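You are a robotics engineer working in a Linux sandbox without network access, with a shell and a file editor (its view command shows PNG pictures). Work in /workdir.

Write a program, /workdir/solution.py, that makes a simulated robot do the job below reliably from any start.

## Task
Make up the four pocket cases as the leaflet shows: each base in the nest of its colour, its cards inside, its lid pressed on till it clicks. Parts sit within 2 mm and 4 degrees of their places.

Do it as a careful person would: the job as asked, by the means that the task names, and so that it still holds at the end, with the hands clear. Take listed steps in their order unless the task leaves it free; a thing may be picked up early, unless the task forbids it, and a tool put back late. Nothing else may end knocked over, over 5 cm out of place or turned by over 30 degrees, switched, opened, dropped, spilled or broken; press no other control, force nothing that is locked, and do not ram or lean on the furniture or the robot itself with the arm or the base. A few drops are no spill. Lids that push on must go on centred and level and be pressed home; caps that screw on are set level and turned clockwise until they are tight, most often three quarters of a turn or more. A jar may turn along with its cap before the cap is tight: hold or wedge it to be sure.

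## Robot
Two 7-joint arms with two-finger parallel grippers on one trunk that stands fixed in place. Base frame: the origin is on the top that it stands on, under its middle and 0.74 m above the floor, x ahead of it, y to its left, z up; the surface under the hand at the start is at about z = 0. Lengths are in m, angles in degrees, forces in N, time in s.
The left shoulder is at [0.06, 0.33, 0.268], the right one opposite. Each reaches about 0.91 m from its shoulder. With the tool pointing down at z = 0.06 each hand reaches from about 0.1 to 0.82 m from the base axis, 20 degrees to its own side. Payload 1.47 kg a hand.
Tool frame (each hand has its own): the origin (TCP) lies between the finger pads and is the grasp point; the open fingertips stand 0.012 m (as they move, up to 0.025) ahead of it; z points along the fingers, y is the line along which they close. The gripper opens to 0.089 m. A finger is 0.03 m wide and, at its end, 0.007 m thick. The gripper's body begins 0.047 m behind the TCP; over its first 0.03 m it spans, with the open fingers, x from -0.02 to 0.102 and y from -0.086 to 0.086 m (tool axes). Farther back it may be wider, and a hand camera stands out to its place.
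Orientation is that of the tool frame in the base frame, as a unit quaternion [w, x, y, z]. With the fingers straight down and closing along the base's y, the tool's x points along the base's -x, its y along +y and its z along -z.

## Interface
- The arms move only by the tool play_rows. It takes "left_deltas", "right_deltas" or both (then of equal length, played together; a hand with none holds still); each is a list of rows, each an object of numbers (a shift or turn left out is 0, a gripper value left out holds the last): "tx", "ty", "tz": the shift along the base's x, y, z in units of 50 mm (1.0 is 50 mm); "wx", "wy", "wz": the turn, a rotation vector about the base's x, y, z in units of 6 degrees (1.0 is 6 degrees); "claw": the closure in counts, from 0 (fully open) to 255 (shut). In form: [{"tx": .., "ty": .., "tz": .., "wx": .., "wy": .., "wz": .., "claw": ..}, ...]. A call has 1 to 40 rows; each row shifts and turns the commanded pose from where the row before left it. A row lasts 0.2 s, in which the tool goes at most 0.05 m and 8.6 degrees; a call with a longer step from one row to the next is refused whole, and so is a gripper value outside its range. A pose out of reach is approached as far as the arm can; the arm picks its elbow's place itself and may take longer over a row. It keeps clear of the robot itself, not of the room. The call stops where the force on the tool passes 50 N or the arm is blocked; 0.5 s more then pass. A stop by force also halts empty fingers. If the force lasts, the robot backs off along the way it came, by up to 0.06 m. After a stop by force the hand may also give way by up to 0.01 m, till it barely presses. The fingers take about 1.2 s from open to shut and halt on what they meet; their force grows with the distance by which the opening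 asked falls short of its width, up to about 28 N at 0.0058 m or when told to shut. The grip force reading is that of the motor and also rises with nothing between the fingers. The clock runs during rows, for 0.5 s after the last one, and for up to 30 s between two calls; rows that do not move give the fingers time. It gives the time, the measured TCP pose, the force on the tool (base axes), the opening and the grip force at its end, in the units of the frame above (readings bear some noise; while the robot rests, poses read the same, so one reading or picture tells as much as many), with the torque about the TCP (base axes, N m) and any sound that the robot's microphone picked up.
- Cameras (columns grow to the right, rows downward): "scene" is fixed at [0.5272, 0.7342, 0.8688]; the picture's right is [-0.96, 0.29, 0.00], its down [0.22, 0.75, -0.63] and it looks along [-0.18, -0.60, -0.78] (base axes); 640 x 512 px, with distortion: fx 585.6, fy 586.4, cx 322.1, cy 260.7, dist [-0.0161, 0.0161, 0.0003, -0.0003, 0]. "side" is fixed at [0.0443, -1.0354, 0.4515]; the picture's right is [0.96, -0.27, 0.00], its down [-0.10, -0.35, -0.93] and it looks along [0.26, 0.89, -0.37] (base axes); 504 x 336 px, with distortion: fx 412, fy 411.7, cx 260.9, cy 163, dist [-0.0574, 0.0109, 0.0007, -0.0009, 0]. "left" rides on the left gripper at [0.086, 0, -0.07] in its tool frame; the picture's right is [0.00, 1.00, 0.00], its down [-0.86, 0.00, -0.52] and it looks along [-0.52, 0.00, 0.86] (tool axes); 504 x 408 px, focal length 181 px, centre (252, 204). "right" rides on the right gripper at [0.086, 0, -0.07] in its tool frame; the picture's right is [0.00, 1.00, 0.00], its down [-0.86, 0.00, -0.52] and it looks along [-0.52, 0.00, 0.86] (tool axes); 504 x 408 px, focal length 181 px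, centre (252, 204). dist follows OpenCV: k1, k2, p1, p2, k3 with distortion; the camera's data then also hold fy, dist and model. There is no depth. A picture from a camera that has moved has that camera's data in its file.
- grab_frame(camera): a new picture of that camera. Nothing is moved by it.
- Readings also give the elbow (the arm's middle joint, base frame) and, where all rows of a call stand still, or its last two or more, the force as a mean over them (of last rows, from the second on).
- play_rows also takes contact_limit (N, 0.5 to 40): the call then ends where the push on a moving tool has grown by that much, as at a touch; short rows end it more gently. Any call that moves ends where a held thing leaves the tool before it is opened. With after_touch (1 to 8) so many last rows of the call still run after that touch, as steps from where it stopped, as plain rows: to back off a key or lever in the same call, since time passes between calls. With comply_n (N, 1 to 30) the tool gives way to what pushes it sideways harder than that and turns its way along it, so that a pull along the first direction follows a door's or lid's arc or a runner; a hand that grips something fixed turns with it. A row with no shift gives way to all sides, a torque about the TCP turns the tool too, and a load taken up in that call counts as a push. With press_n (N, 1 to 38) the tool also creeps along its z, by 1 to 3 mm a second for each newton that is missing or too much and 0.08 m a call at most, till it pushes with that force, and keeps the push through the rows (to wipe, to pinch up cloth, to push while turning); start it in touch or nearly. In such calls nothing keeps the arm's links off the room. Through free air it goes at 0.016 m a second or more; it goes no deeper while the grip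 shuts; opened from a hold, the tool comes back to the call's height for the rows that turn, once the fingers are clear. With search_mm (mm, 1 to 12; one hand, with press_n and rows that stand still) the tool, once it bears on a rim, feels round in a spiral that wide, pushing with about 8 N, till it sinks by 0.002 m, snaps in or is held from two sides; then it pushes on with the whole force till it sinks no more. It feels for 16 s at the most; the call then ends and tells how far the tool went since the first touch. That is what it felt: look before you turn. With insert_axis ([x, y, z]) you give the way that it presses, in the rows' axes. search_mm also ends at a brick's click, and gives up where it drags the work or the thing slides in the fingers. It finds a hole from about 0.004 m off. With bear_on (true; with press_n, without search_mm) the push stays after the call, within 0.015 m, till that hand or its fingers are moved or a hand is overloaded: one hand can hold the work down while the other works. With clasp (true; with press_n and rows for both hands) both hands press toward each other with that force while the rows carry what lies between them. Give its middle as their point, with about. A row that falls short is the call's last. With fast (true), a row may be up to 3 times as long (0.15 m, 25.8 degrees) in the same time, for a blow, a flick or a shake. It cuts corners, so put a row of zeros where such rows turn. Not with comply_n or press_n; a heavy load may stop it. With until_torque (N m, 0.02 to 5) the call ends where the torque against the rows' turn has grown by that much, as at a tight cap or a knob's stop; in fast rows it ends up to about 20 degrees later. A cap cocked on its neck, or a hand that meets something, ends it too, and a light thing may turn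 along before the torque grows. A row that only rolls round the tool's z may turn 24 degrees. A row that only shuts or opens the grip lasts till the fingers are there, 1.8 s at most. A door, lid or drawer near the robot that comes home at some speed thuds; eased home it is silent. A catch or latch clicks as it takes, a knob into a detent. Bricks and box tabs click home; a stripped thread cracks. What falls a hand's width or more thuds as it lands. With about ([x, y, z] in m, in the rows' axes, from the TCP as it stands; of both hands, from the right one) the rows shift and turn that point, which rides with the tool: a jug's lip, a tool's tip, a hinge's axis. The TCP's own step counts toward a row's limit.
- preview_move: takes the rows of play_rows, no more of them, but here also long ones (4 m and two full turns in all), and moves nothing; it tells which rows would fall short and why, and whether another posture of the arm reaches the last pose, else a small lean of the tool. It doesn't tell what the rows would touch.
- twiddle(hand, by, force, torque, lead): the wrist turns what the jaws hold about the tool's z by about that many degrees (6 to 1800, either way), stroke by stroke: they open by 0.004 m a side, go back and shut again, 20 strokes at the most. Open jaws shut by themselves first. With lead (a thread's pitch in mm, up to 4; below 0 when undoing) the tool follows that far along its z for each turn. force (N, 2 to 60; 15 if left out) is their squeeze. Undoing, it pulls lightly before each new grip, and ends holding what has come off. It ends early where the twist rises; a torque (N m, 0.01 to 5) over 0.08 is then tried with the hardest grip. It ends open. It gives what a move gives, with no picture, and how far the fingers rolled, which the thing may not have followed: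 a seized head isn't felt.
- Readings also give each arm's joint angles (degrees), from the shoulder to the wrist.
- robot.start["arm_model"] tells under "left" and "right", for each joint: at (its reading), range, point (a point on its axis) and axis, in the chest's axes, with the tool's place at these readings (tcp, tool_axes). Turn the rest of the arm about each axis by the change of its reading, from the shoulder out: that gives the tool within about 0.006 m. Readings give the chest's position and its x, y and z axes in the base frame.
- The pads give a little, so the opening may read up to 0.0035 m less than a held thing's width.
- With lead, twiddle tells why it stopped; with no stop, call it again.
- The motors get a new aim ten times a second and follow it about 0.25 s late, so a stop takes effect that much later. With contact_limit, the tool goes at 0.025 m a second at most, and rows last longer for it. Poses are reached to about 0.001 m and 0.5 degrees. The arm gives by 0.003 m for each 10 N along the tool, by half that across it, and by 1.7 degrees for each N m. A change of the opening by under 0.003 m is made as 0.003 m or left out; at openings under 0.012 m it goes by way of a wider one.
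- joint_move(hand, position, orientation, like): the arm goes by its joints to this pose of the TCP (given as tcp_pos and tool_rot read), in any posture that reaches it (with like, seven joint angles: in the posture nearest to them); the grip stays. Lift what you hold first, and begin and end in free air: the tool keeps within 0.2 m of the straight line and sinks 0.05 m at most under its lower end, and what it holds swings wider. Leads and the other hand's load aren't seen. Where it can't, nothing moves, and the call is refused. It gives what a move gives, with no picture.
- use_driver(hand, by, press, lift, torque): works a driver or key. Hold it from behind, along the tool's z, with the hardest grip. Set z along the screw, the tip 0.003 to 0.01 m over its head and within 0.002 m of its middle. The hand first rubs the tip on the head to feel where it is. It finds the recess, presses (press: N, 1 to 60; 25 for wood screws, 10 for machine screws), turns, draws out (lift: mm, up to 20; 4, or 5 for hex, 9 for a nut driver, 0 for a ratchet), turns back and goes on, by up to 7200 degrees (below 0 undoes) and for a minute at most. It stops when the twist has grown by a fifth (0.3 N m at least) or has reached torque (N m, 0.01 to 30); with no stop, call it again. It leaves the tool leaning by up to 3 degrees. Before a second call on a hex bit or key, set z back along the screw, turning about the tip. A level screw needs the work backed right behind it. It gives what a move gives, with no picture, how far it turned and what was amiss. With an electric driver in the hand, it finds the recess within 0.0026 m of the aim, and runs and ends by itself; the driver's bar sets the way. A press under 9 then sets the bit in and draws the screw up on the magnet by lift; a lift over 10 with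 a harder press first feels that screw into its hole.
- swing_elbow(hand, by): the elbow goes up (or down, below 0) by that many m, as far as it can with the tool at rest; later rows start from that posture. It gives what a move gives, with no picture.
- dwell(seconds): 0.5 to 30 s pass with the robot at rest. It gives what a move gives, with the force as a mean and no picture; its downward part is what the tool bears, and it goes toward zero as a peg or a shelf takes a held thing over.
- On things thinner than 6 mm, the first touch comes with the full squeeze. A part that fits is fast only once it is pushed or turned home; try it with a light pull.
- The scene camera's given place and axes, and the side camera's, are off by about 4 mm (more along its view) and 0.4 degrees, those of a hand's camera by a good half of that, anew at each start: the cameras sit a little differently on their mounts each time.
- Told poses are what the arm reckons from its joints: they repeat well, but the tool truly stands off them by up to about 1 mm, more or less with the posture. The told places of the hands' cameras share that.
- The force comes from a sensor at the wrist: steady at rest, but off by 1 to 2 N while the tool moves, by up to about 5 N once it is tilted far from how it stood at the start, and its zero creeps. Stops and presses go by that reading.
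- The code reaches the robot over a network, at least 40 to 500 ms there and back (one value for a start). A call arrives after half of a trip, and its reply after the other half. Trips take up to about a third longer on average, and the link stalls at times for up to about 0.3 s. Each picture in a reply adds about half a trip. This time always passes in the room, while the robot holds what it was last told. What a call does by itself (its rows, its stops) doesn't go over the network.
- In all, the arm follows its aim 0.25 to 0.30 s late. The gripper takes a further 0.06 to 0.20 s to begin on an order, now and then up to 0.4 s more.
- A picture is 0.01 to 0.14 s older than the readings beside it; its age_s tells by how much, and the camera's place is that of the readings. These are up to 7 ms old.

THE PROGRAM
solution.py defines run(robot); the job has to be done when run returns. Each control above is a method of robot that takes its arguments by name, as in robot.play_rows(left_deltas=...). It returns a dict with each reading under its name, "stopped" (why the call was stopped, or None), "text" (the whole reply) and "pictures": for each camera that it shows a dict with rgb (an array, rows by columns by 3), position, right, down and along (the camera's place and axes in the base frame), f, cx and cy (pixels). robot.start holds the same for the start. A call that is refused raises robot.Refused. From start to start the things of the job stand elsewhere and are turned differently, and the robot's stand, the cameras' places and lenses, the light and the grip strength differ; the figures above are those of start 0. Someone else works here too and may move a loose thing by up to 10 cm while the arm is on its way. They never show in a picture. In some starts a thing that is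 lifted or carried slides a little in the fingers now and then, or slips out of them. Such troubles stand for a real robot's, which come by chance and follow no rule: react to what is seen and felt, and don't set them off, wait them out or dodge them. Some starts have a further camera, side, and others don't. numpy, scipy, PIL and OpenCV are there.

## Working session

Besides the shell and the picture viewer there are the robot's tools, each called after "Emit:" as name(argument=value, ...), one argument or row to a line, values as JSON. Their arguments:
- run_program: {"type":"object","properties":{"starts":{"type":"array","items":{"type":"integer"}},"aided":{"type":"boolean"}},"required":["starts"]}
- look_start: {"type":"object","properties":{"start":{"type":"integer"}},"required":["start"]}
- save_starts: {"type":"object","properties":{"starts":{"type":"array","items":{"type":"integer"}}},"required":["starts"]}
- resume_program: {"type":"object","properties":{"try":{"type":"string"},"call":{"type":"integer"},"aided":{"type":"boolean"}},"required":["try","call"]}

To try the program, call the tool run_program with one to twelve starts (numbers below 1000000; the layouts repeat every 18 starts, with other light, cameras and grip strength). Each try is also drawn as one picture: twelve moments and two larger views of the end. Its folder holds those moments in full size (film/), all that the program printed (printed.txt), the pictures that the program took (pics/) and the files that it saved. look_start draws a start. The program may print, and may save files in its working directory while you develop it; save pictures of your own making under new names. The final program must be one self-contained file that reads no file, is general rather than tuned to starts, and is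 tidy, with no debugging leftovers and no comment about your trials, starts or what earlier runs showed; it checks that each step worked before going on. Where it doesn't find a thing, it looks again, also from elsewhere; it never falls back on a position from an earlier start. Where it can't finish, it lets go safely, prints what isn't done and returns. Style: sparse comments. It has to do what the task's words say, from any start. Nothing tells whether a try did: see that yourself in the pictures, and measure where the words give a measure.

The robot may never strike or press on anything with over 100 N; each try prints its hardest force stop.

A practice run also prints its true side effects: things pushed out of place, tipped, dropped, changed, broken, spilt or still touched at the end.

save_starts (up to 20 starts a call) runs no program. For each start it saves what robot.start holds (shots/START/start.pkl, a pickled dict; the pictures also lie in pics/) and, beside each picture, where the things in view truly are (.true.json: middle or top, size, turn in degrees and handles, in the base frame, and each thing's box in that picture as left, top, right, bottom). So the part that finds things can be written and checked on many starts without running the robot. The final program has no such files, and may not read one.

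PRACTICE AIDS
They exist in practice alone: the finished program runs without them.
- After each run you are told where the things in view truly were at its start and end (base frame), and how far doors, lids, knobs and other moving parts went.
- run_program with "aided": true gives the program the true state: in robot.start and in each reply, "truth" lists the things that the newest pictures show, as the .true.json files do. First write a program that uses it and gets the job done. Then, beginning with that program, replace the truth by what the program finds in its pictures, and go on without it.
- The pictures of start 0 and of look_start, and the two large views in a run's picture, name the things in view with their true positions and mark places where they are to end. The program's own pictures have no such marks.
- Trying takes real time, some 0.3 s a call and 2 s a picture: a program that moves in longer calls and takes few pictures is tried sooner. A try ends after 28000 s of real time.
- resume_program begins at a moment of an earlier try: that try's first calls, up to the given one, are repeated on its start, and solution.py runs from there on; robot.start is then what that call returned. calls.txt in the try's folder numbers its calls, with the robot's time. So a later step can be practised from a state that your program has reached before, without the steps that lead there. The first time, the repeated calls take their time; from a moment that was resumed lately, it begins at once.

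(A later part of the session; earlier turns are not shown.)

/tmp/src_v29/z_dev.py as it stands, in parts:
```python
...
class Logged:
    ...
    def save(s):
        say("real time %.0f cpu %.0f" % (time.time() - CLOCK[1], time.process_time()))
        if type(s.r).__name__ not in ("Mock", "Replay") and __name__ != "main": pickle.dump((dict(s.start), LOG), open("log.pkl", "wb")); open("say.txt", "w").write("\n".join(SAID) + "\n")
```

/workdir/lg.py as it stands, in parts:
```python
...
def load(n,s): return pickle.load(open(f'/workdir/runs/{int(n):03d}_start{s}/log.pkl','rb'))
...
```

View /workdir/runs/044_start741738/film/09_409s.png

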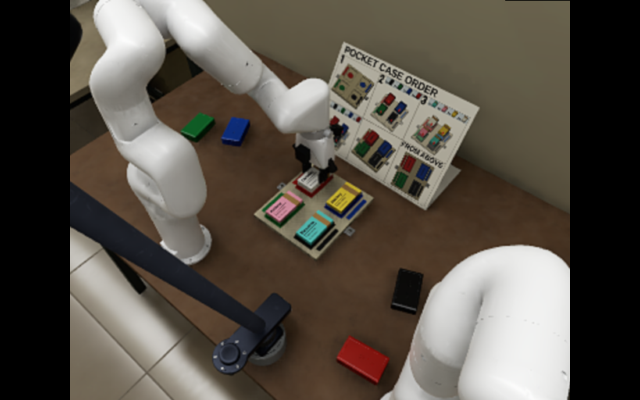

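View /workdir/runs/044_start217904/film.png

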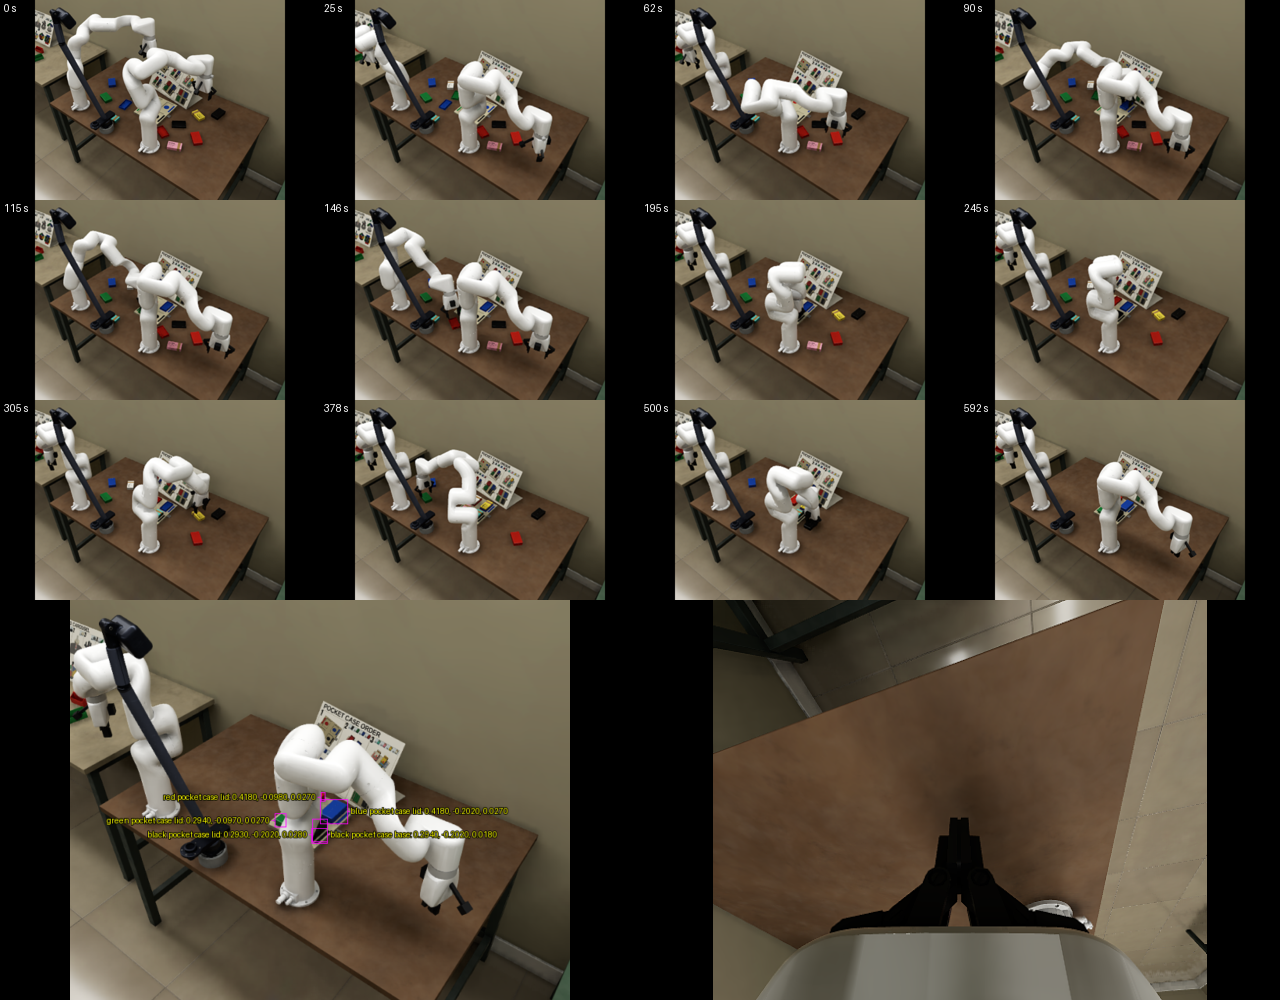

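Emit:
run_program(
  starts=[455669,356058,29035,429662,493041,199372,175469,314808,80431,395072,359091,967852],
)

```text
start 455669: the program ran to its end; ended at 460 s after 298 calls; force stops 0; side effects: none; picture: runs/045_start455669/film.png
truly, at the start (base frame, m): red pocket case base middle [0.224, -0.436, 0.009], turned 179.0 degrees; white card pack middle [0.268, 0.25, 0.011], turned -103.0 degrees; blue pocket case base middle [0.099, -0.181, 0.009], turned 133.0 degrees; yellow card pack middle [0.308, -0.577, 0.011], turned 37.0 degrees; green pocket case base middle [0.385, -0.049, 0.009], turned -136.0 degrees; pink card pack middle [0.103, -0.469, 0.011], turned -134.0 degrees; black pocket case base middle [0.41, -0.475, 0.009], turned -92.0 degrees; teal card pack middle [0.126, 0.031, 0.011], turned 145.0 degrees; red pocket case lid middle [0.239, -0.73, 0.013], turned -16.0 degrees; blue pocket case lid middle [0.422, 0.243, 0.013], turned 19.0 degrees; green pocket case lid middle [0.252, 0.147, 0.013], turned -89.0 degrees; black pocket case lid middle [0.485, -0.582, 0.013], turned 114.0 degrees; leaflet middle [0.627, -0.139, 0.133], turned -97.0 degrees
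truly, at the end (base frame, m): red pocket case base middle [0.417, -0.198, 0.018], turned -90.0 degrees; white card pack middle [0.418, -0.197, 0.025], turned -90.0 degrees; blue pocket case base middle [0.417, -0.302, 0.018], turned -90.0 degrees; yellow card pack middle [0.418, -0.302, 0.025], turned -90.0 degrees; green pocket case base middle [0.293, -0.198, 0.018], turned -90.0 degrees; pink card pack middle [0.294, -0.198, 0.025], turned -90.0 degrees; black pocket case base middle [0.293, -0.302, 0.018], turned -90.0 degrees; teal card pack middle [0.294, -0.302, 0.025], turned -90.0 degrees; red pocket case lid middle [0.417, -0.198, 0.027], turned 90.0 degrees; blue pocket case lid middle [0.417, -0.302, 0.027], turned -90.0 degrees; green pocket case lid middle [0.293, -0.198, 0.027], turned -90.0 degrees; black pocket case lid middle [0.293, -0.302, 0.027], turned 90.0 degrees; green card pocket middle [0.248, 1.078, 0.025], turned -10.0 degrees
The red case is made up.
The blue case is made up.
The green case is made up.
The black case is made up.

start 356058: the program ran to its end; ended at 684 s after 378 calls; force stops 0; side effects: none; picture: runs/045_start356058/film.png
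truly, at the start (base frame, m): red pocket case base middle [0.146, -0.161, 0.009], turned -124.0 degrees; white card pack middle [0.271, 0.457, 0.011], turned 65.0 degrees; blue pocket case base middle [0.086, 0.192, 0.009], turned 13.0 degrees; yellow card pack middle [0.464, -0.26, 0.011], turned -66.0 degrees; green pocket case base middle [0.159, 0.057, 0.009], turned 57.0 degrees; pink card pack middle [0.231, -0.361, 0.011], turned 118.0 degrees; black pocket case base middle [0.318, -0.255, 0.009], turned -104.0 degrees; teal card pack middle [0.346, 0.183, 0.011], turned -12.0 degrees; red pocket case lid middle [0.282, -0.489, 0.013], turned -172.0 degrees; blue pocket case lid middle [0.487, 0.178, 0.013], turned -105.0 degrees; green pocket case lid middle [0.347, 0.341, 0.013], turned -69.0 degrees; black pocket case lid middle [0.513, -0.466, 0.013], turned 13.0 degrees; leaflet middle [0.658, -0.081, 0.133], turned -90.0 degrees
truly, at the end (base frame, m): red pocket case base middle [0.417, 0.002, 0.018], turned -90.0 degrees; white card pack middle [0.417, 0.002, 0.025], turned -90.0 degrees; blue pocket case base middle [0.417, -0.102, 0.018], turned 90.0 degrees; yellow card pack middle [0.417, -0.102, 0.025], turned -90.0 degrees; green pocket case base middle [0.293, 0.002, 0.018], turned 90.0 degrees; pink card pack middle [0.294, 0.002, 0.025], turned -90.0 degrees; black pocket case base middle [0.293, -0.102, 0.018], turned -90.0 degrees; teal card pack middle [0.294, -0.101, 0.025], turned -90.0 degrees; red pocket case lid middle [0.417, 0.002, 0.027], turned -90.0 degrees; blue pocket case lid middle [0.417, -0.102, 0.027], turned -90.0 degrees; green pocket case lid middle [0.293, 0.002, 0.027], turned -90.0 degrees; black pocket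 case lid middle [0.293, -0.102, 0.027], turned 90.0 degrees
red base: it didn't go in
red base: it slipped out of the fingers
pink card pack: it slipped out of the fingers
black lid: it slipped out of the fingers
The red case is made up.
The blue case is made up.
The green case is made up.
The black case is made up.

start 29035: the program ran to its end; ended at 532 s after 348 calls; force stops 0; side effects: none; picture: runs/045_start29035/film.png
truly, at the start (base frame, m): red pocket case base middle [0.27, -0.186, 0.009], turned -88.0 degrees; white card pack middle [0.576, 0.298, 0.011], turned -142.0 degrees; blue pocket case base middle [0.144, 0.209, 0.009], turned -138.0 degrees; yellow card pack middle [0.398, -0.279, 0.011], turned -71.0 degrees; green pocket case base middle [0.437, 0.221, 0.009], turned -171.0 degrees; pink card pack middle [0.131, -0.194, 0.011], turned -146.0 degrees; black pocket case base middle [0.401, -0.13, 0.009], turned -101.0 degrees; teal card pack middle [0.312, 0.256, 0.011], turned -168.0 degrees; red pocket case lid middle [0.202, -0.418, 0.013], turned 136.0 degrees; blue pocket case lid middle [0.403, 0.417, 0.013], turned -161.0 degrees; green pocket case lid middle [0.132, 0.458, 0.013], turned 36.0 degrees; black pocket case lid middle [0.405, -0.444, 0.013], turned -43.0 degrees; leaflet middle [0.633, -0.04, 0.133], turned -86.0 degrees
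truly, at the end (base frame, m): red pocket case base middle [0.417, 0.103, 0.018], turned -90.0 degrees; white card pack middle [0.418, 0.103, 0.025], turned -90.0 degrees; blue pocket case base middle [0.417, -0.002, 0.018], turned -90.0 degrees; yellow card pack middle [0.418, -0.002, 0.025], turned -90.0 degrees; green pocket case base middle [0.293, 0.102, 0.018], turned 90.0 degrees; black pocket case base middle [0.293, -0.001, 0.018], turned -90.0 degrees; red pocket case lid middle [0.417, 0.103, 0.027], turned -90.0 degrees; blue pocket case lid middle [0.417, -0.002, 0.027], turned 90.0 degrees; green pocket case lid middle [0.293, 0.102, 0.027], turned -90.0 degrees; black pocket case lid middle [0.293, -0.001, 0.027], turned 90.0 degrees
blue base: there is no way there for the right arm
The red case is made up.
The blue case is made up.
The green case is made up.
The black case is made up.

start 429662: the program ran to its end; ended at 627 s after 389 calls; force stops 0; side effects: none; picture: runs/045_start429662/film.png
truly, at the start (base frame, m): red pocket case base middle [0.114, -0.072, 0.009], turned -3.0 degrees; white card pack middle [0.372, 0.347, 0.011], turned -94.0 degrees; blue pocket case base middle [0.215, 0.229, 0.009], turned 88.0 degrees; yellow card pack middle [0.311, -0.297, 0.011], turned -111.0 degrees; green pocket case base middle [0.42, 0.225, 0.009], turned -122.0 degrees; pink card pack middle [0.215, -0.184, 0.011], turned 99.0 degrees; black pocket case base middle [0.407, -0.174, 0.009], turned -36.0 degrees; teal card pack middle [0.268, 0.352, 0.011], turned -159.0 degrees; red pocket case lid middle [0.22, -0.427, 0.013], turned -26.0 degrees; blue pocket case lid middle [0.346, 0.495, 0.013], turned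 136.0 degrees; green pocket case lid middle [0.109, 0.448, 0.013], turned 122.0 degrees; black pocket case lid middle [0.374, -0.469, 0.013], turned 103.0 degrees; leaflet middle [0.609, 0.06, 0.133], turned -90.0 degrees
truly, at the end (base frame, m): red pocket case base middle [0.367, 0.102, 0.018], turned -90.0 degrees; white card pack middle [0.367, 0.103, 0.025], turned -90.0 degrees; blue pocket case base middle [0.368, -0.002, 0.018], turned 90.0 degrees; yellow card pack middle [0.368, -0.002, 0.025], turned -90.0 degrees; green pocket case base middle [0.243, 0.102, 0.018], turned -90.0 degrees; black pocket case base middle [0.243, -0.002, 0.018], turned 90.0 degrees; teal card pack middle [0.243, -0.001, 0.025], turned -90.0 degrees; red pocket case lid middle [0.367, 0.102, 0.027], turned 90.0 degrees; blue pocket case lid middle [0.368, -0.002, 0.027], turned 90.0 degrees; green pocket case lid middle [0.243, 0.102, 0.027], turned 90.0 degrees; black pocket case lid middle [0.243, -0.002, 0.027], turned -90.0 degrees
black base: it slipped out of the fingers
black base: it has shifted in the fingers
green base: it has shifted in the fingers
blue lid: it has shifted in the fingers
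The red case is made up.
The blue case is made up.
The green case is made up.
The black case is made up.

start 493041: the program ran to its end; ended at 560 s after 365 calls; force stops 0; side effects: none; picture: runs/045_start493041/film.png
truly, at the start (base frame, m): red pocket case base middle [0.326, -0.177, 0.009], turned -88.0 degrees; white card pack middle [0.334, 0.583, 0.011], turned 10.0 degrees; blue pocket case base middle [0.274, 0.344, 0.009], turned 23.0 degrees; yellow card pack middle [0.067, -0.204, 0.011], turned 97.0 degrees; green pocket case base middle [0.429, 0.343, 0.009], turned -108.0 degrees; pink card pack middle [0.277, -0.282, 0.011], turned 165.0 degrees; black pocket case base middle [0.432, -0.055, 0.009], turned -80.0 degrees; teal card pack middle [0.176, 0.412, 0.011], turned 10.0 degrees; red pocket case lid middle [0.148, 0.058, 0.013], turned 22.0 degrees; blue pocket case lid middle [0.461, 0.637, 0.013], turned -107.0 degrees; green pocket case lid middle [0.194, 0.656, 0.013], turned 15.0 degrees; black pocket case lid middle [0.458, -0.196, 0.013], turned 118.0 degrees; leaflet middle [0.64, 0.071, 0.133], turned -92.0 degrees
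truly, at the end (base frame, m): red pocket case base middle [0.418, 0.202, 0.018], turned -90.0 degrees; white card pack middle [0.417, 0.202, 0.025], turned -90.0 degrees; blue pocket case base middle [0.417, 0.098, 0.018], turned -90.0 degrees; yellow card pack middle [0.417, 0.098, 0.025], turned -90.0 degrees; green pocket case base middle [0.293, 0.202, 0.018], turned -90.0 degrees; pink card pack middle [0.293, 0.202, 0.025], turned -90.0 degrees; black pocket case base middle [0.293, 0.098, 0.018], turned -90.0 degrees; teal card pack middle [0.293, 0.099, 0.025], turned -90.0 degrees; red pocket case lid middle [0.418, 0.202, 0.027], turned 90.0 degrees; blue pocket case lid middle [0.417, 0.098, 0.027], turned -90.0 degrees; green pocket case lid middle [0.293, 0.202, 0.027], turned -90.0 degrees; black pocket case lid middle [0.293, 0.098, 0.027], turned 90.0 degrees
teal card pack: it slipped out of the fingers
white card pack: it slipped out of the fingers
pink card pack: it slipped out of the fingers
The red case is made up.
The blue case is made up.
The green case is made up.
The black case is made up.

start 199372: the program ran to its end; ended at 427 s after 248 calls; force stops 0; side effects: none; picture: runs/045_start199372/film.png
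truly, at the start (base frame, m): red pocket case base middle [0.286, -0.354, 0.009], turned 102.0 degrees; white card pack middle [0.318, 0.182, 0.011], turned 50.0 degrees; blue pocket case base middle [0.148, -0.002, 0.009], turned -128.0 degrees; yellow card pack middle [0.425, -0.515, 0.011], turned -92.0 degrees; green pocket case base middle [0.43, 0.057, 0.009], turned 156.0 degrees; pink card pack middle [0.252, -0.46, 0.011], turned -85.0 degrees; black pocket case base middle [0.443, -0.343, 0.009], turned -177.0 degrees; teal card pack middle [0.357, 0.304, 0.011], turned -25.0 degrees; red pocket case lid middle [0.333, -0.624, 0.013], turned -164.0 degrees; blue pocket case lid middle [0.59, 0.26, 0.013], turned -125.0 degrees; green pocket case lid middle [0.143, 0.145, 0.013], turned 32.0 degrees; black pocket case lid middle [0.455, -0.673, 0.013], turned 7.0 degrees; leaflet middle [0.618, -0.14, 0.133], turned -95.0 degrees
truly, at the end (base frame, m): red pocket case base middle [0.417, -0.098, 0.018], turned 90.0 degrees; white card pack middle [0.418, -0.097, 0.025], turned -90.0 degrees; blue pocket case base middle [0.417, -0.202, 0.018], turned -90.0 degrees; yellow card pack middle [0.417, -0.203, 0.025], turned -90.0 degrees; green pocket case base middle [0.293, -0.098, 0.018], turned 90.0 degrees; pink card pack middle [0.293, -0.099, 0.025], turned -90.0 degrees; black pocket case base middle [0.293, -0.202, 0.018], turned -90.0 degrees; teal card pack middle [0.294, -0.202, 0.025], turned -90.0 degrees; red pocket case lid middle [0.417, -0.098, 0.027], turned -90.0 degrees; blue pocket case lid middle [0.417, -0.202, 0.027], turned -90.0 degrees; green pocket case lid middle [0.293, -0.098, 0.027], turned 90.0 degrees; black pocket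 case lid middle [0.293, -0.202, 0.027], turned 90.0 degrees
The red case is made up.
The blue case is made up.
The green case is made up.
The black case is made up.

start 175469: the program ran to its end; ended at 535 s after 335 calls; force stops 0; side effects: none; picture: runs/045_start175469/film.png
truly, at the start (base frame, m): red pocket case base middle [0.34, -0.379, 0.009], turned -176.0 degrees; white card pack middle [0.311, 0.09, 0.011], turned -12.0 degrees; blue pocket case base middle [0.17, -0.073, 0.009], turned -5.0 degrees; yellow card pack middle [0.263, -0.634, 0.011], turned 31.0 degrees; green pocket case base middle [0.414, 0.058, 0.009], turned 156.0 degrees; pink card pack middle [0.425, -0.659, 0.011], turned 47.0 degrees; black pocket case base middle [0.466, -0.313, 0.009], turned 50.0 degrees; teal card pack middle [0.162, 0.088, 0.011], turned 14.0 degrees; red pocket case lid middle [0.122, -0.45, 0.013], turned 131.0 degrees; blue pocket case lid middle [0.458, 0.227, 0.013], turned 42.0 degrees; green pocket case lid middle [0.241, 0.27, 0.013], turned -6.0 degrees; black pocket case lid middle [0.427, -0.469, 0.013], turned 2.0 degrees; leaflet middle [0.645, -0.149, 0.133], turned -92.0 degrees
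truly, at the end (base frame, m): red pocket case base middle [0.417, -0.098, 0.018], turned -90.0 degrees; white card pack middle [0.417, -0.098, 0.025], turned -90.0 degrees; blue pocket case base middle [0.417, -0.203, 0.018], turned -90.0 degrees; yellow card pack middle [0.418, -0.203, 0.025], turned -90.0 degrees; green pocket case base middle [0.293, -0.098, 0.018], turned 90.0 degrees; pink card pack middle [0.293, -0.098, 0.025], turned -90.0 degrees; black pocket case base middle [0.293, -0.202, 0.018], turned 90.0 degrees; teal card pack middle [0.294, -0.201, 0.025], turned -90.0 degrees; red pocket case lid middle [0.417, -0.098, 0.027], turned -90.0 degrees; blue pocket case lid middle [0.417, -0.203, 0.027], turned -90.0 degrees; green pocket case lid middle [0.293, -0.098, 0.027], turned -90.0 degrees; black pocket case lid middle [0.293, -0.202, 0.027], turned 90.0 degrees
blue base: it has shifted in the fingers
blue base: it has shifted in the fingers
pink card pack: it didn't go in
The red case is made up.
The blue case is made up.
The green case is made up.
The black case is made up.

start 314808: the program ran to its end; ended at 545 s after 293 calls; force stops 0; side effects: none; picture: runs/045_start314808/film.png
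truly, at the start (base frame, m): red pocket case base middle [0.162, -0.076, 0.009], turned -141.0 degrees; white card pack middle [0.499, 0.336, 0.011], turned -29.0 degrees; blue pocket case base middle [0.134, 0.158, 0.009], turned 86.0 degrees; yellow card pack middle [0.259, -0.377, 0.011], turned -34.0 degrees; green pocket case base middle [0.369, 0.262, 0.009], turned -88.0 degrees; pink card pack middle [0.226, -0.21, 0.011], turned 12.0 degrees; black pocket case base middle [0.439, -0.123, 0.009], turned 95.0 degrees; teal card pack middle [0.423, 0.577, 0.011], turned -96.0 degrees; red pocket case lid middle [0.428, -0.489, 0.013], turned -97.0 degrees; blue pocket case lid middle [0.456, 0.473, 0.013], turned -88.0 degrees; green pocket case lid middle [0.239, 0.376, 0.013], turned 162.0 degrees; black pocket case lid middle [0.382, -0.252, 0.013], turned 155.0 degrees; leaflet middle [0.65, -0.005, 0.133], turned -92.0 degrees
truly, at the end (base frame, m): red pocket case base middle [0.417, 0.102, 0.018], turned -90.0 degrees; white card pack middle [0.417, 0.103, 0.025], turned -90.0 degrees; blue pocket case base middle [0.417, -0.002, 0.018], turned 90.0 degrees; yellow card pack middle [0.418, -0.002, 0.025], turned -90.0 degrees; green pocket case base middle [0.293, 0.102, 0.018], turned -90.0 degrees; pink card pack middle [0.294, 0.102, 0.025], turned -90.0 degrees; black pocket case base middle [0.293, -0.001, 0.018], turned 90.0 degrees; teal card pack middle [0.293, -0.002, 0.025], turned -90.0 degrees; red pocket case lid middle [0.417, 0.102, 0.027], turned -90.0 degrees; blue pocket case lid middle [0.417, -0.002, 0.027], turned -90.0 degrees; green pocket case lid middle [0.293, 0.102, 0.027], turned 90.0 degrees; black pocket case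 lid middle [0.293, -0.001, 0.027], turned -90.0 degrees
yellow card pack: the fingers met something
The red case is made up.
The blue case is made up.
The green case is made up.
The black case is made up.

start 80431: the program ran to its end; ended at 566 s after 375 calls; force stops 0; side effects: none; picture: runs/045_start80431/film.png
truly, at the start (base frame, m): red pocket case base middle [0.136, -0.009, 0.009], turned -155.0 degrees; white card pack middle [0.484, 0.509, 0.011], turned -71.0 degrees; blue pocket case base middle [0.26, 0.392, 0.009], turned 150.0 degrees; yellow card pack middle [0.358, -0.048, 0.011], turned -135.0 degrees; green pocket case base middle [0.403, 0.415, 0.009], turned -97.0 degrees; pink card pack middle [0.253, -0.101, 0.011], turned -23.0 degrees; black pocket case base middle [0.371, -0.173, 0.009], turned 4.0 degrees; teal card pack middle [0.118, 0.441, 0.011], turned -100.0 degrees; red pocket case lid middle [0.06, -0.14, 0.013], turned 124.0 degrees; blue pocket case lid middle [0.266, 0.519, 0.013], turned -108.0 degrees; green pocket case lid middle [0.16, 0.66, 0.013], turned -90.0 degrees; black pocket case lid middle [0.097, 0.12, 0.013], turned 161.0 degrees; leaflet middle [0.589, 0.215, 0.133], turned -94.0 degrees
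truly, at the end (base frame, m): red pocket case base middle [0.367, 0.252, 0.018], turned -90.0 degrees; white card pack middle [0.368, 0.251, 0.025], turned -90.0 degrees; blue pocket case base middle [0.367, 0.148, 0.018], turned 90.0 degrees; yellow card pack middle [0.367, 0.148, 0.025], turned -90.0 degrees; green pocket case base middle [0.243, 0.252, 0.018], turned -90.0 degrees; pink card pack middle [0.243, 0.251, 0.025], turned -90.0 degrees; black pocket case base middle [0.243, 0.148, 0.018], turned 90.0 degrees; teal card pack middle [0.243, 0.149, 0.025], turned -90.0 degrees; red pocket case lid middle [0.367, 0.252, 0.027], turned -90.0 degrees; blue pocket case lid middle [0.367, 0.148, 0.027], turned -90.0 degrees; green pocket case lid middle [0.243, 0.252, 0.027], turned -90.0 degrees; black pocket case lid middle [0.243, 0.148, 0.027], turned 90.0 degrees
black base: it has shifted in the fingers
yellow card pack: it slipped out of the fingers
blue lid: it slipped out of the fingers
green lid: it slipped out of the fingers
The red case is made up.
The blue case is made up.
The green case is made up.
The black case is made up.

start 395072: the program ran to its end; ended at 482 s after 317 calls; force stops 0; side effects: none; picture: runs/045_start395072/film.png
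truly, at the start (base frame, m): red pocket case base middle [0.12, -0.096, 0.009], turned 96.0 degrees; white card pack middle [0.433, 0.445, 0.011], turned 169.0 degrees; blue pocket case base middle [0.215, 0.34, 0.009], turned 41.0 degrees; yellow card pack middle [0.356, -0.223, 0.011], turned 35.0 degrees; green pocket case base middle [0.362, 0.295, 0.009], turned -87.0 degrees; pink card pack middle [0.163, -0.198, 0.011], turned -98.0 degrees; black pocket case base middle [0.286, -0.088, 0.009], turned 18.0 degrees; teal card pack middle [0.019, 0.459, 0.011], turned -1.0 degrees; red pocket case lid middle [0.227, -0.338, 0.013], turned -133.0 degrees; blue pocket case lid middle [0.409, 0.554, 0.013], turned -91.0 degrees; green pocket case lid middle [0.21, 0.529, 0.013], turned 9.0 degrees; black pocket case lid middle [0.385, -0.392, 0.013], turned -37.0 degrees; leaflet middle [0.588, 0.078, 0.133], turned -95.0 degrees
truly, at the end (base frame, m): red pocket case base middle [0.367, 0.152, 0.018], turned 90.0 degrees; white card pack middle [0.367, 0.152, 0.025], turned -90.0 degrees; blue pocket case base middle [0.367, 0.048, 0.018], turned -90.0 degrees; yellow card pack middle [0.367, 0.048, 0.025], turned -90.0 degrees; green pocket case base middle [0.243, 0.152, 0.018], turned -90.0 degrees; pink card pack middle [0.243, 0.152, 0.025], turned -90.0 degrees; black pocket case base middle [0.243, 0.049, 0.018], turned 90.0 degrees; teal card pack middle [0.243, 0.049, 0.025], turned -90.0 degrees; red pocket case lid middle [0.367, 0.152, 0.027], turned -90.0 degrees; blue pocket case lid middle [0.367, 0.048, 0.027], turned -90.0 degrees; green pocket case lid middle [0.243, 0.152, 0.027], turned -90.0 degrees; black pocket case lid middle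 [0.243, 0.049, 0.027], turned 90.0 degrees
The red case is made up.
The blue case is made up.
The green case is made up.
The black case is made up.

start 359091: the program ran to its end; ended at 555 s after 306 calls; force stops 0; side effects: none; picture: runs/045_start359091/film.png
truly, at the start (base frame, m): red pocket case base middle [0.193, -0.207, 0.009], turned 69.0 degrees; white card pack middle [0.429, 0.276, 0.011], turned 142.0 degrees; blue pocket case base middle [0.198, 0.108, 0.009], turned -58.0 degrees; yellow card pack middle [0.315, -0.364, 0.011], turned 71.0 degrees; green pocket case base middle [0.441, 0.143, 0.009], turned -123.0 degrees; pink card pack middle [0.158, -0.067, 0.011], turned -50.0 degrees; black pocket case base middle [0.415, -0.224, 0.009], turned -80.0 degrees; teal card pack middle [0.218, 0.288, 0.011], turned -111.0 degrees; red pocket case lid middle [0.356, -0.489, 0.013], turned 143.0 degrees; blue pocket case lid middle [0.423, 0.445, 0.013], turned 145.0 degrees; green pocket case lid middle [0.298, 0.483, 0.013], turned 8.0 degrees; black pocket case lid middle [0.541, -0.375, 0.013], turned -120.0 degrees; leaflet middle [0.649, 0.016, 0.133], turned -86.0 degrees
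truly, at the end (base frame, m): red pocket case base middle [0.417, 0.003, 0.018], turned 90.0 degrees; white card pack middle [0.418, 0.003, 0.025], turned -90.0 degrees; blue pocket case base middle [0.417, -0.102, 0.018], turned -90.0 degrees; yellow card pack middle [0.417, -0.102, 0.025], turned -90.0 degrees; green pocket case base middle [0.293, 0.002, 0.018], turned -90.0 degrees; black pocket case base middle [0.294, -0.101, 0.018], turned -90.0 degrees; teal card pack middle [0.294, -0.101, 0.025], turned -90.0 degrees; red pocket case lid middle [0.417, 0.003, 0.027], turned -90.0 degrees; blue pocket case lid middle [0.417, -0.102, 0.027], turned 90.0 degrees; green pocket case lid middle [0.293, 0.002, 0.027], turned -90.0 degrees; black pocket case lid middle [0.294, -0.101, 0.027], turned -90.0 degrees
The red case is made up.
The blue case is made up.
The green case is made up.
The black case is made up.

start 967852: the program ran to its end; ended at 397 s after 244 calls; force stops 0; side effects: none; picture: runs/045_start967852/film.png
truly, at the start (base frame, m): red pocket case base middle [0.319, -0.392, 0.009], turned 175.0 degrees; white card pack middle [0.421, 0.132, 0.011], turned 118.0 degrees; blue pocket case base middle [0.316, 0.016, 0.009], turned -92.0 degrees; yellow card pack middle [0.423, -0.482, 0.011], turned -26.0 degrees; green pocket case base middle [0.171, -0.105, 0.009], turned 17.0 degrees; pink card pack middle [0.199, -0.443, 0.011], turned 36.0 degrees; black pocket case base middle [0.44, -0.338, 0.009], turned -96.0 degrees; teal card pack middle [0.297, 0.125, 0.011], turned -82.0 degrees; red pocket case lid middle [0.221, -0.598, 0.013], turned 132.0 degrees; blue pocket case lid middle [0.543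, 0.307, 0.013], turned 28.0 degrees; green pocket case lid middle [0.12, 0.173, 0.013], turned -71.0 degrees; black pocket case lid middle [0.399, -0.64, 0.013], turned 41.0 degrees; leaflet middle [0.643, -0.082, 0.133], turned -87.0 degrees
truly, at the end (base frame, m): red pocket case base middle [0.418, -0.097, 0.018], turned -90.0 degrees; white card pack middle [0.418, -0.098, 0.025], turned -90.0 degrees; blue pocket case base middle [0.418, -0.202, 0.018], turned -90.0 degrees; yellow card pack middle [0.418, -0.202, 0.025], turned -90.0 degrees; green pocket case base middle [0.294, -0.097, 0.018], turned -90.0 degrees; pink card pack middle [0.294, -0.098, 0.025], turned -90.0 degrees; black pocket case base middle [0.294, -0.202, 0.018], turned -90.0 degrees; teal card pack middle [0.294, -0.202, 0.025], turned -90.0 degrees; red pocket case lid middle [0.418, -0.097, 0.027], turned -90.0 degrees; blue pocket case lid middle [0.418, -0.202, 0.027], turned -90.0 degrees; green pocket case lid middle [0.294, -0.097, 0.027], turned -90.0 degrees; black pocket case lid middle [0.294, -0.202, 0.027], turned 90.0 degrees
The red case is made up.
The blue case is made up.
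The green case is made up.
The black case is made up.
```

```bash
cd /workdir && cmp solution.py /tmp/final_c.py && cmp solution.py runs/045_start967852/solution.py && echo same
echo "--- 24 fresh"; cat runs/044_*/printed.txt runs/045_*/printed.txt | grep ': ' | sed 's/^[^:]*: //' | sort | uniq -c | sort -rn
echo "--- retry"; cat runs/043_*/printed.txt | grep ': ' | sed 's/^[^:]*: //' | sort | uniq -c
echo "tries with slips:"; grep -l 'slipped' runs/044_*/printed.txt runs/045_*/printed.txt | wc -l
cat > /tmp/mont.py <<'EOF'
import sys, glob, json, numpy as np
from PIL import Image, ImageDraw
import cv2
tiles=[]
for run,(x,y) in (("045_start29035",(0.293,0.102)),("045_start29035",(0.293,-0.001)),("045_start429662",(0.243,0.102)),("045_start359091",(0.293,0.002))):
    want = "teal" if (run.endswith("29035") and y<0) else "pink"
    best=None
    for f in sorted(glob.glob(f"/workdir/runs/{run}/pics/*.json")):
        if "true" in f or not ("left" in f or "right" in f.split('/')[-1]): continue
        d=json.load(open(f)); 
        pos=np.array(d["position"]); R=np.array([d["right"],d["down"],d["along"]])
        p=R@(np.array([x-0.01,y,0.036])-pos)
        if p[2]<0.05 or np.linalg.norm(p)>0.3: continue
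        u,v=p[0]/p[2]*d["f"]+d["cx"],p[1]/p[2]*d["f"]+d["cy"]
        if not(40<u<464 and 40<v<290): continue
        im=np.array(Image.open(f[:-5]+".png").convert("RGB"))
        h,s,val=cv2.cvtColor(im[int(v)-6:int(v)+6,int(u)-6:int(u)+6].astype(np.float32),cv2.COLOR_RGB2HSV).reshape(-1,3).T
        ok=np.mean(((h>300)&(h<356)&(s<0.65)&(val>80)) if want=="pink" else ((h>150)&(h<200)&(val>70)))
        if ok>0.5: best=(f,im,u,v)
    f,im,u,v=best
    t=Image.fromarray(im); dr=ImageDraw.Draw(t); dr.ellipse([u-4,v-4,u+4,v+4],outline=(255,0,0)); dr.text((4,4),f"{run} {want} {f.split('/')[-1]}",fill=(255,255,0))
    tiles.append(np.array(t))
Image.fromarray(np.vstack([np.hstack(tiles[:2]),np.hstack(tiles[2:])])).save("/tmp/mont.png")
EOF
python3 /tmp/mont.py
```

```text
same
--- 24 fresh
     18 it slipped out of the fingers
     17 it has shifted in the fingers
      3 the fingers didn't shut on it
      3 it didn't go in
      2 the arm didn't get down to it
      1 there is no way there for the right arm
      1 the fingers met something
      1 neither hand can take it as it lies
--- retry
      2 it slipped out of the fingers
      1 the fingers didn't shut on it
tries with slips:
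8
```

View /tmp/mont.png

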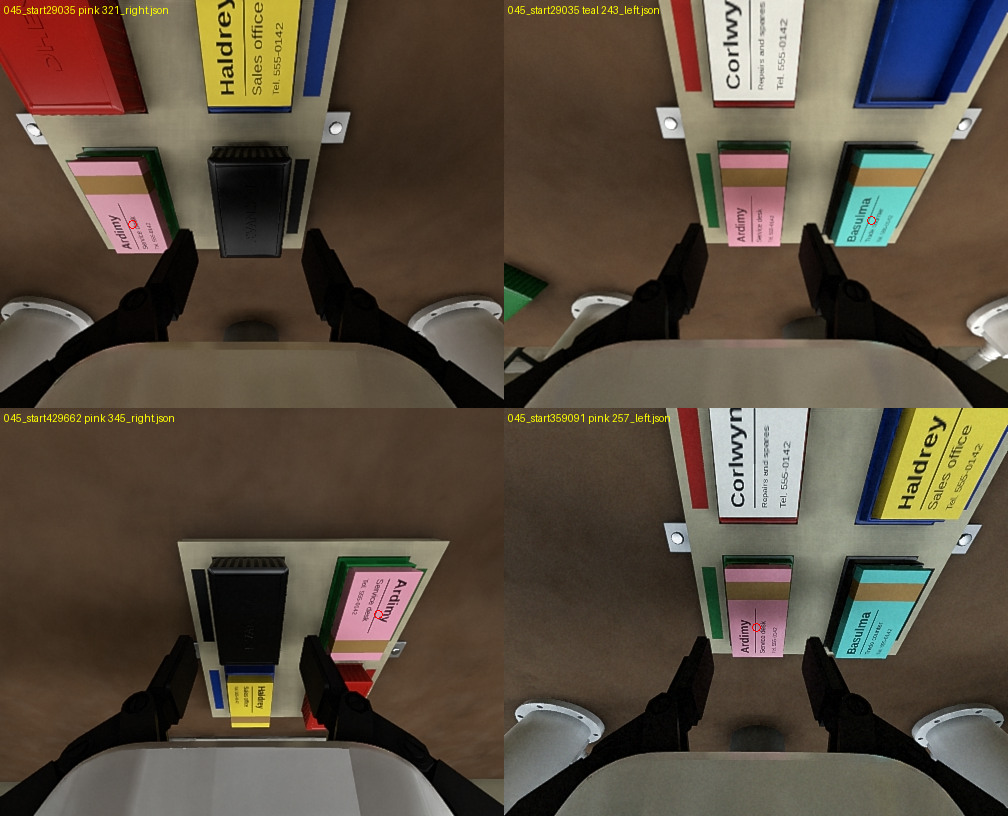

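```bash
cd /workdir && for f in runs/044_*/printed.txt runs/045_*/printed.txt; do echo -n "$(grep -c slipped $f) "; done; echo; cat runs/044_*/printed.txt runs/045_*/printed.txt | grep -c "slipped"; grep -h "slipped" runs/044_*/printed.txt runs/045_*/printed.txt | sort | uniq -c
```

```text
0 0 0 0 0 0 2 0 0 3 1 2 0 0 0 0 3 0 0 1 0 3 3 0 
18
      1 black base: it slipped out of the fingers
      1 black lid: it slipped out of the fingers
      1 blue lid: it slipped out of the fingers
      2 green lid: it slipped out of the fingers
      2 pink card pack: it slipped out of the fingers
      2 red base: it slipped out of the fingers
      2 teal card pack: it slipped out of the fingers
      3 white card pack: it slipped out of the fingers
      4 yellow card pack: it slipped out of the fingers
```

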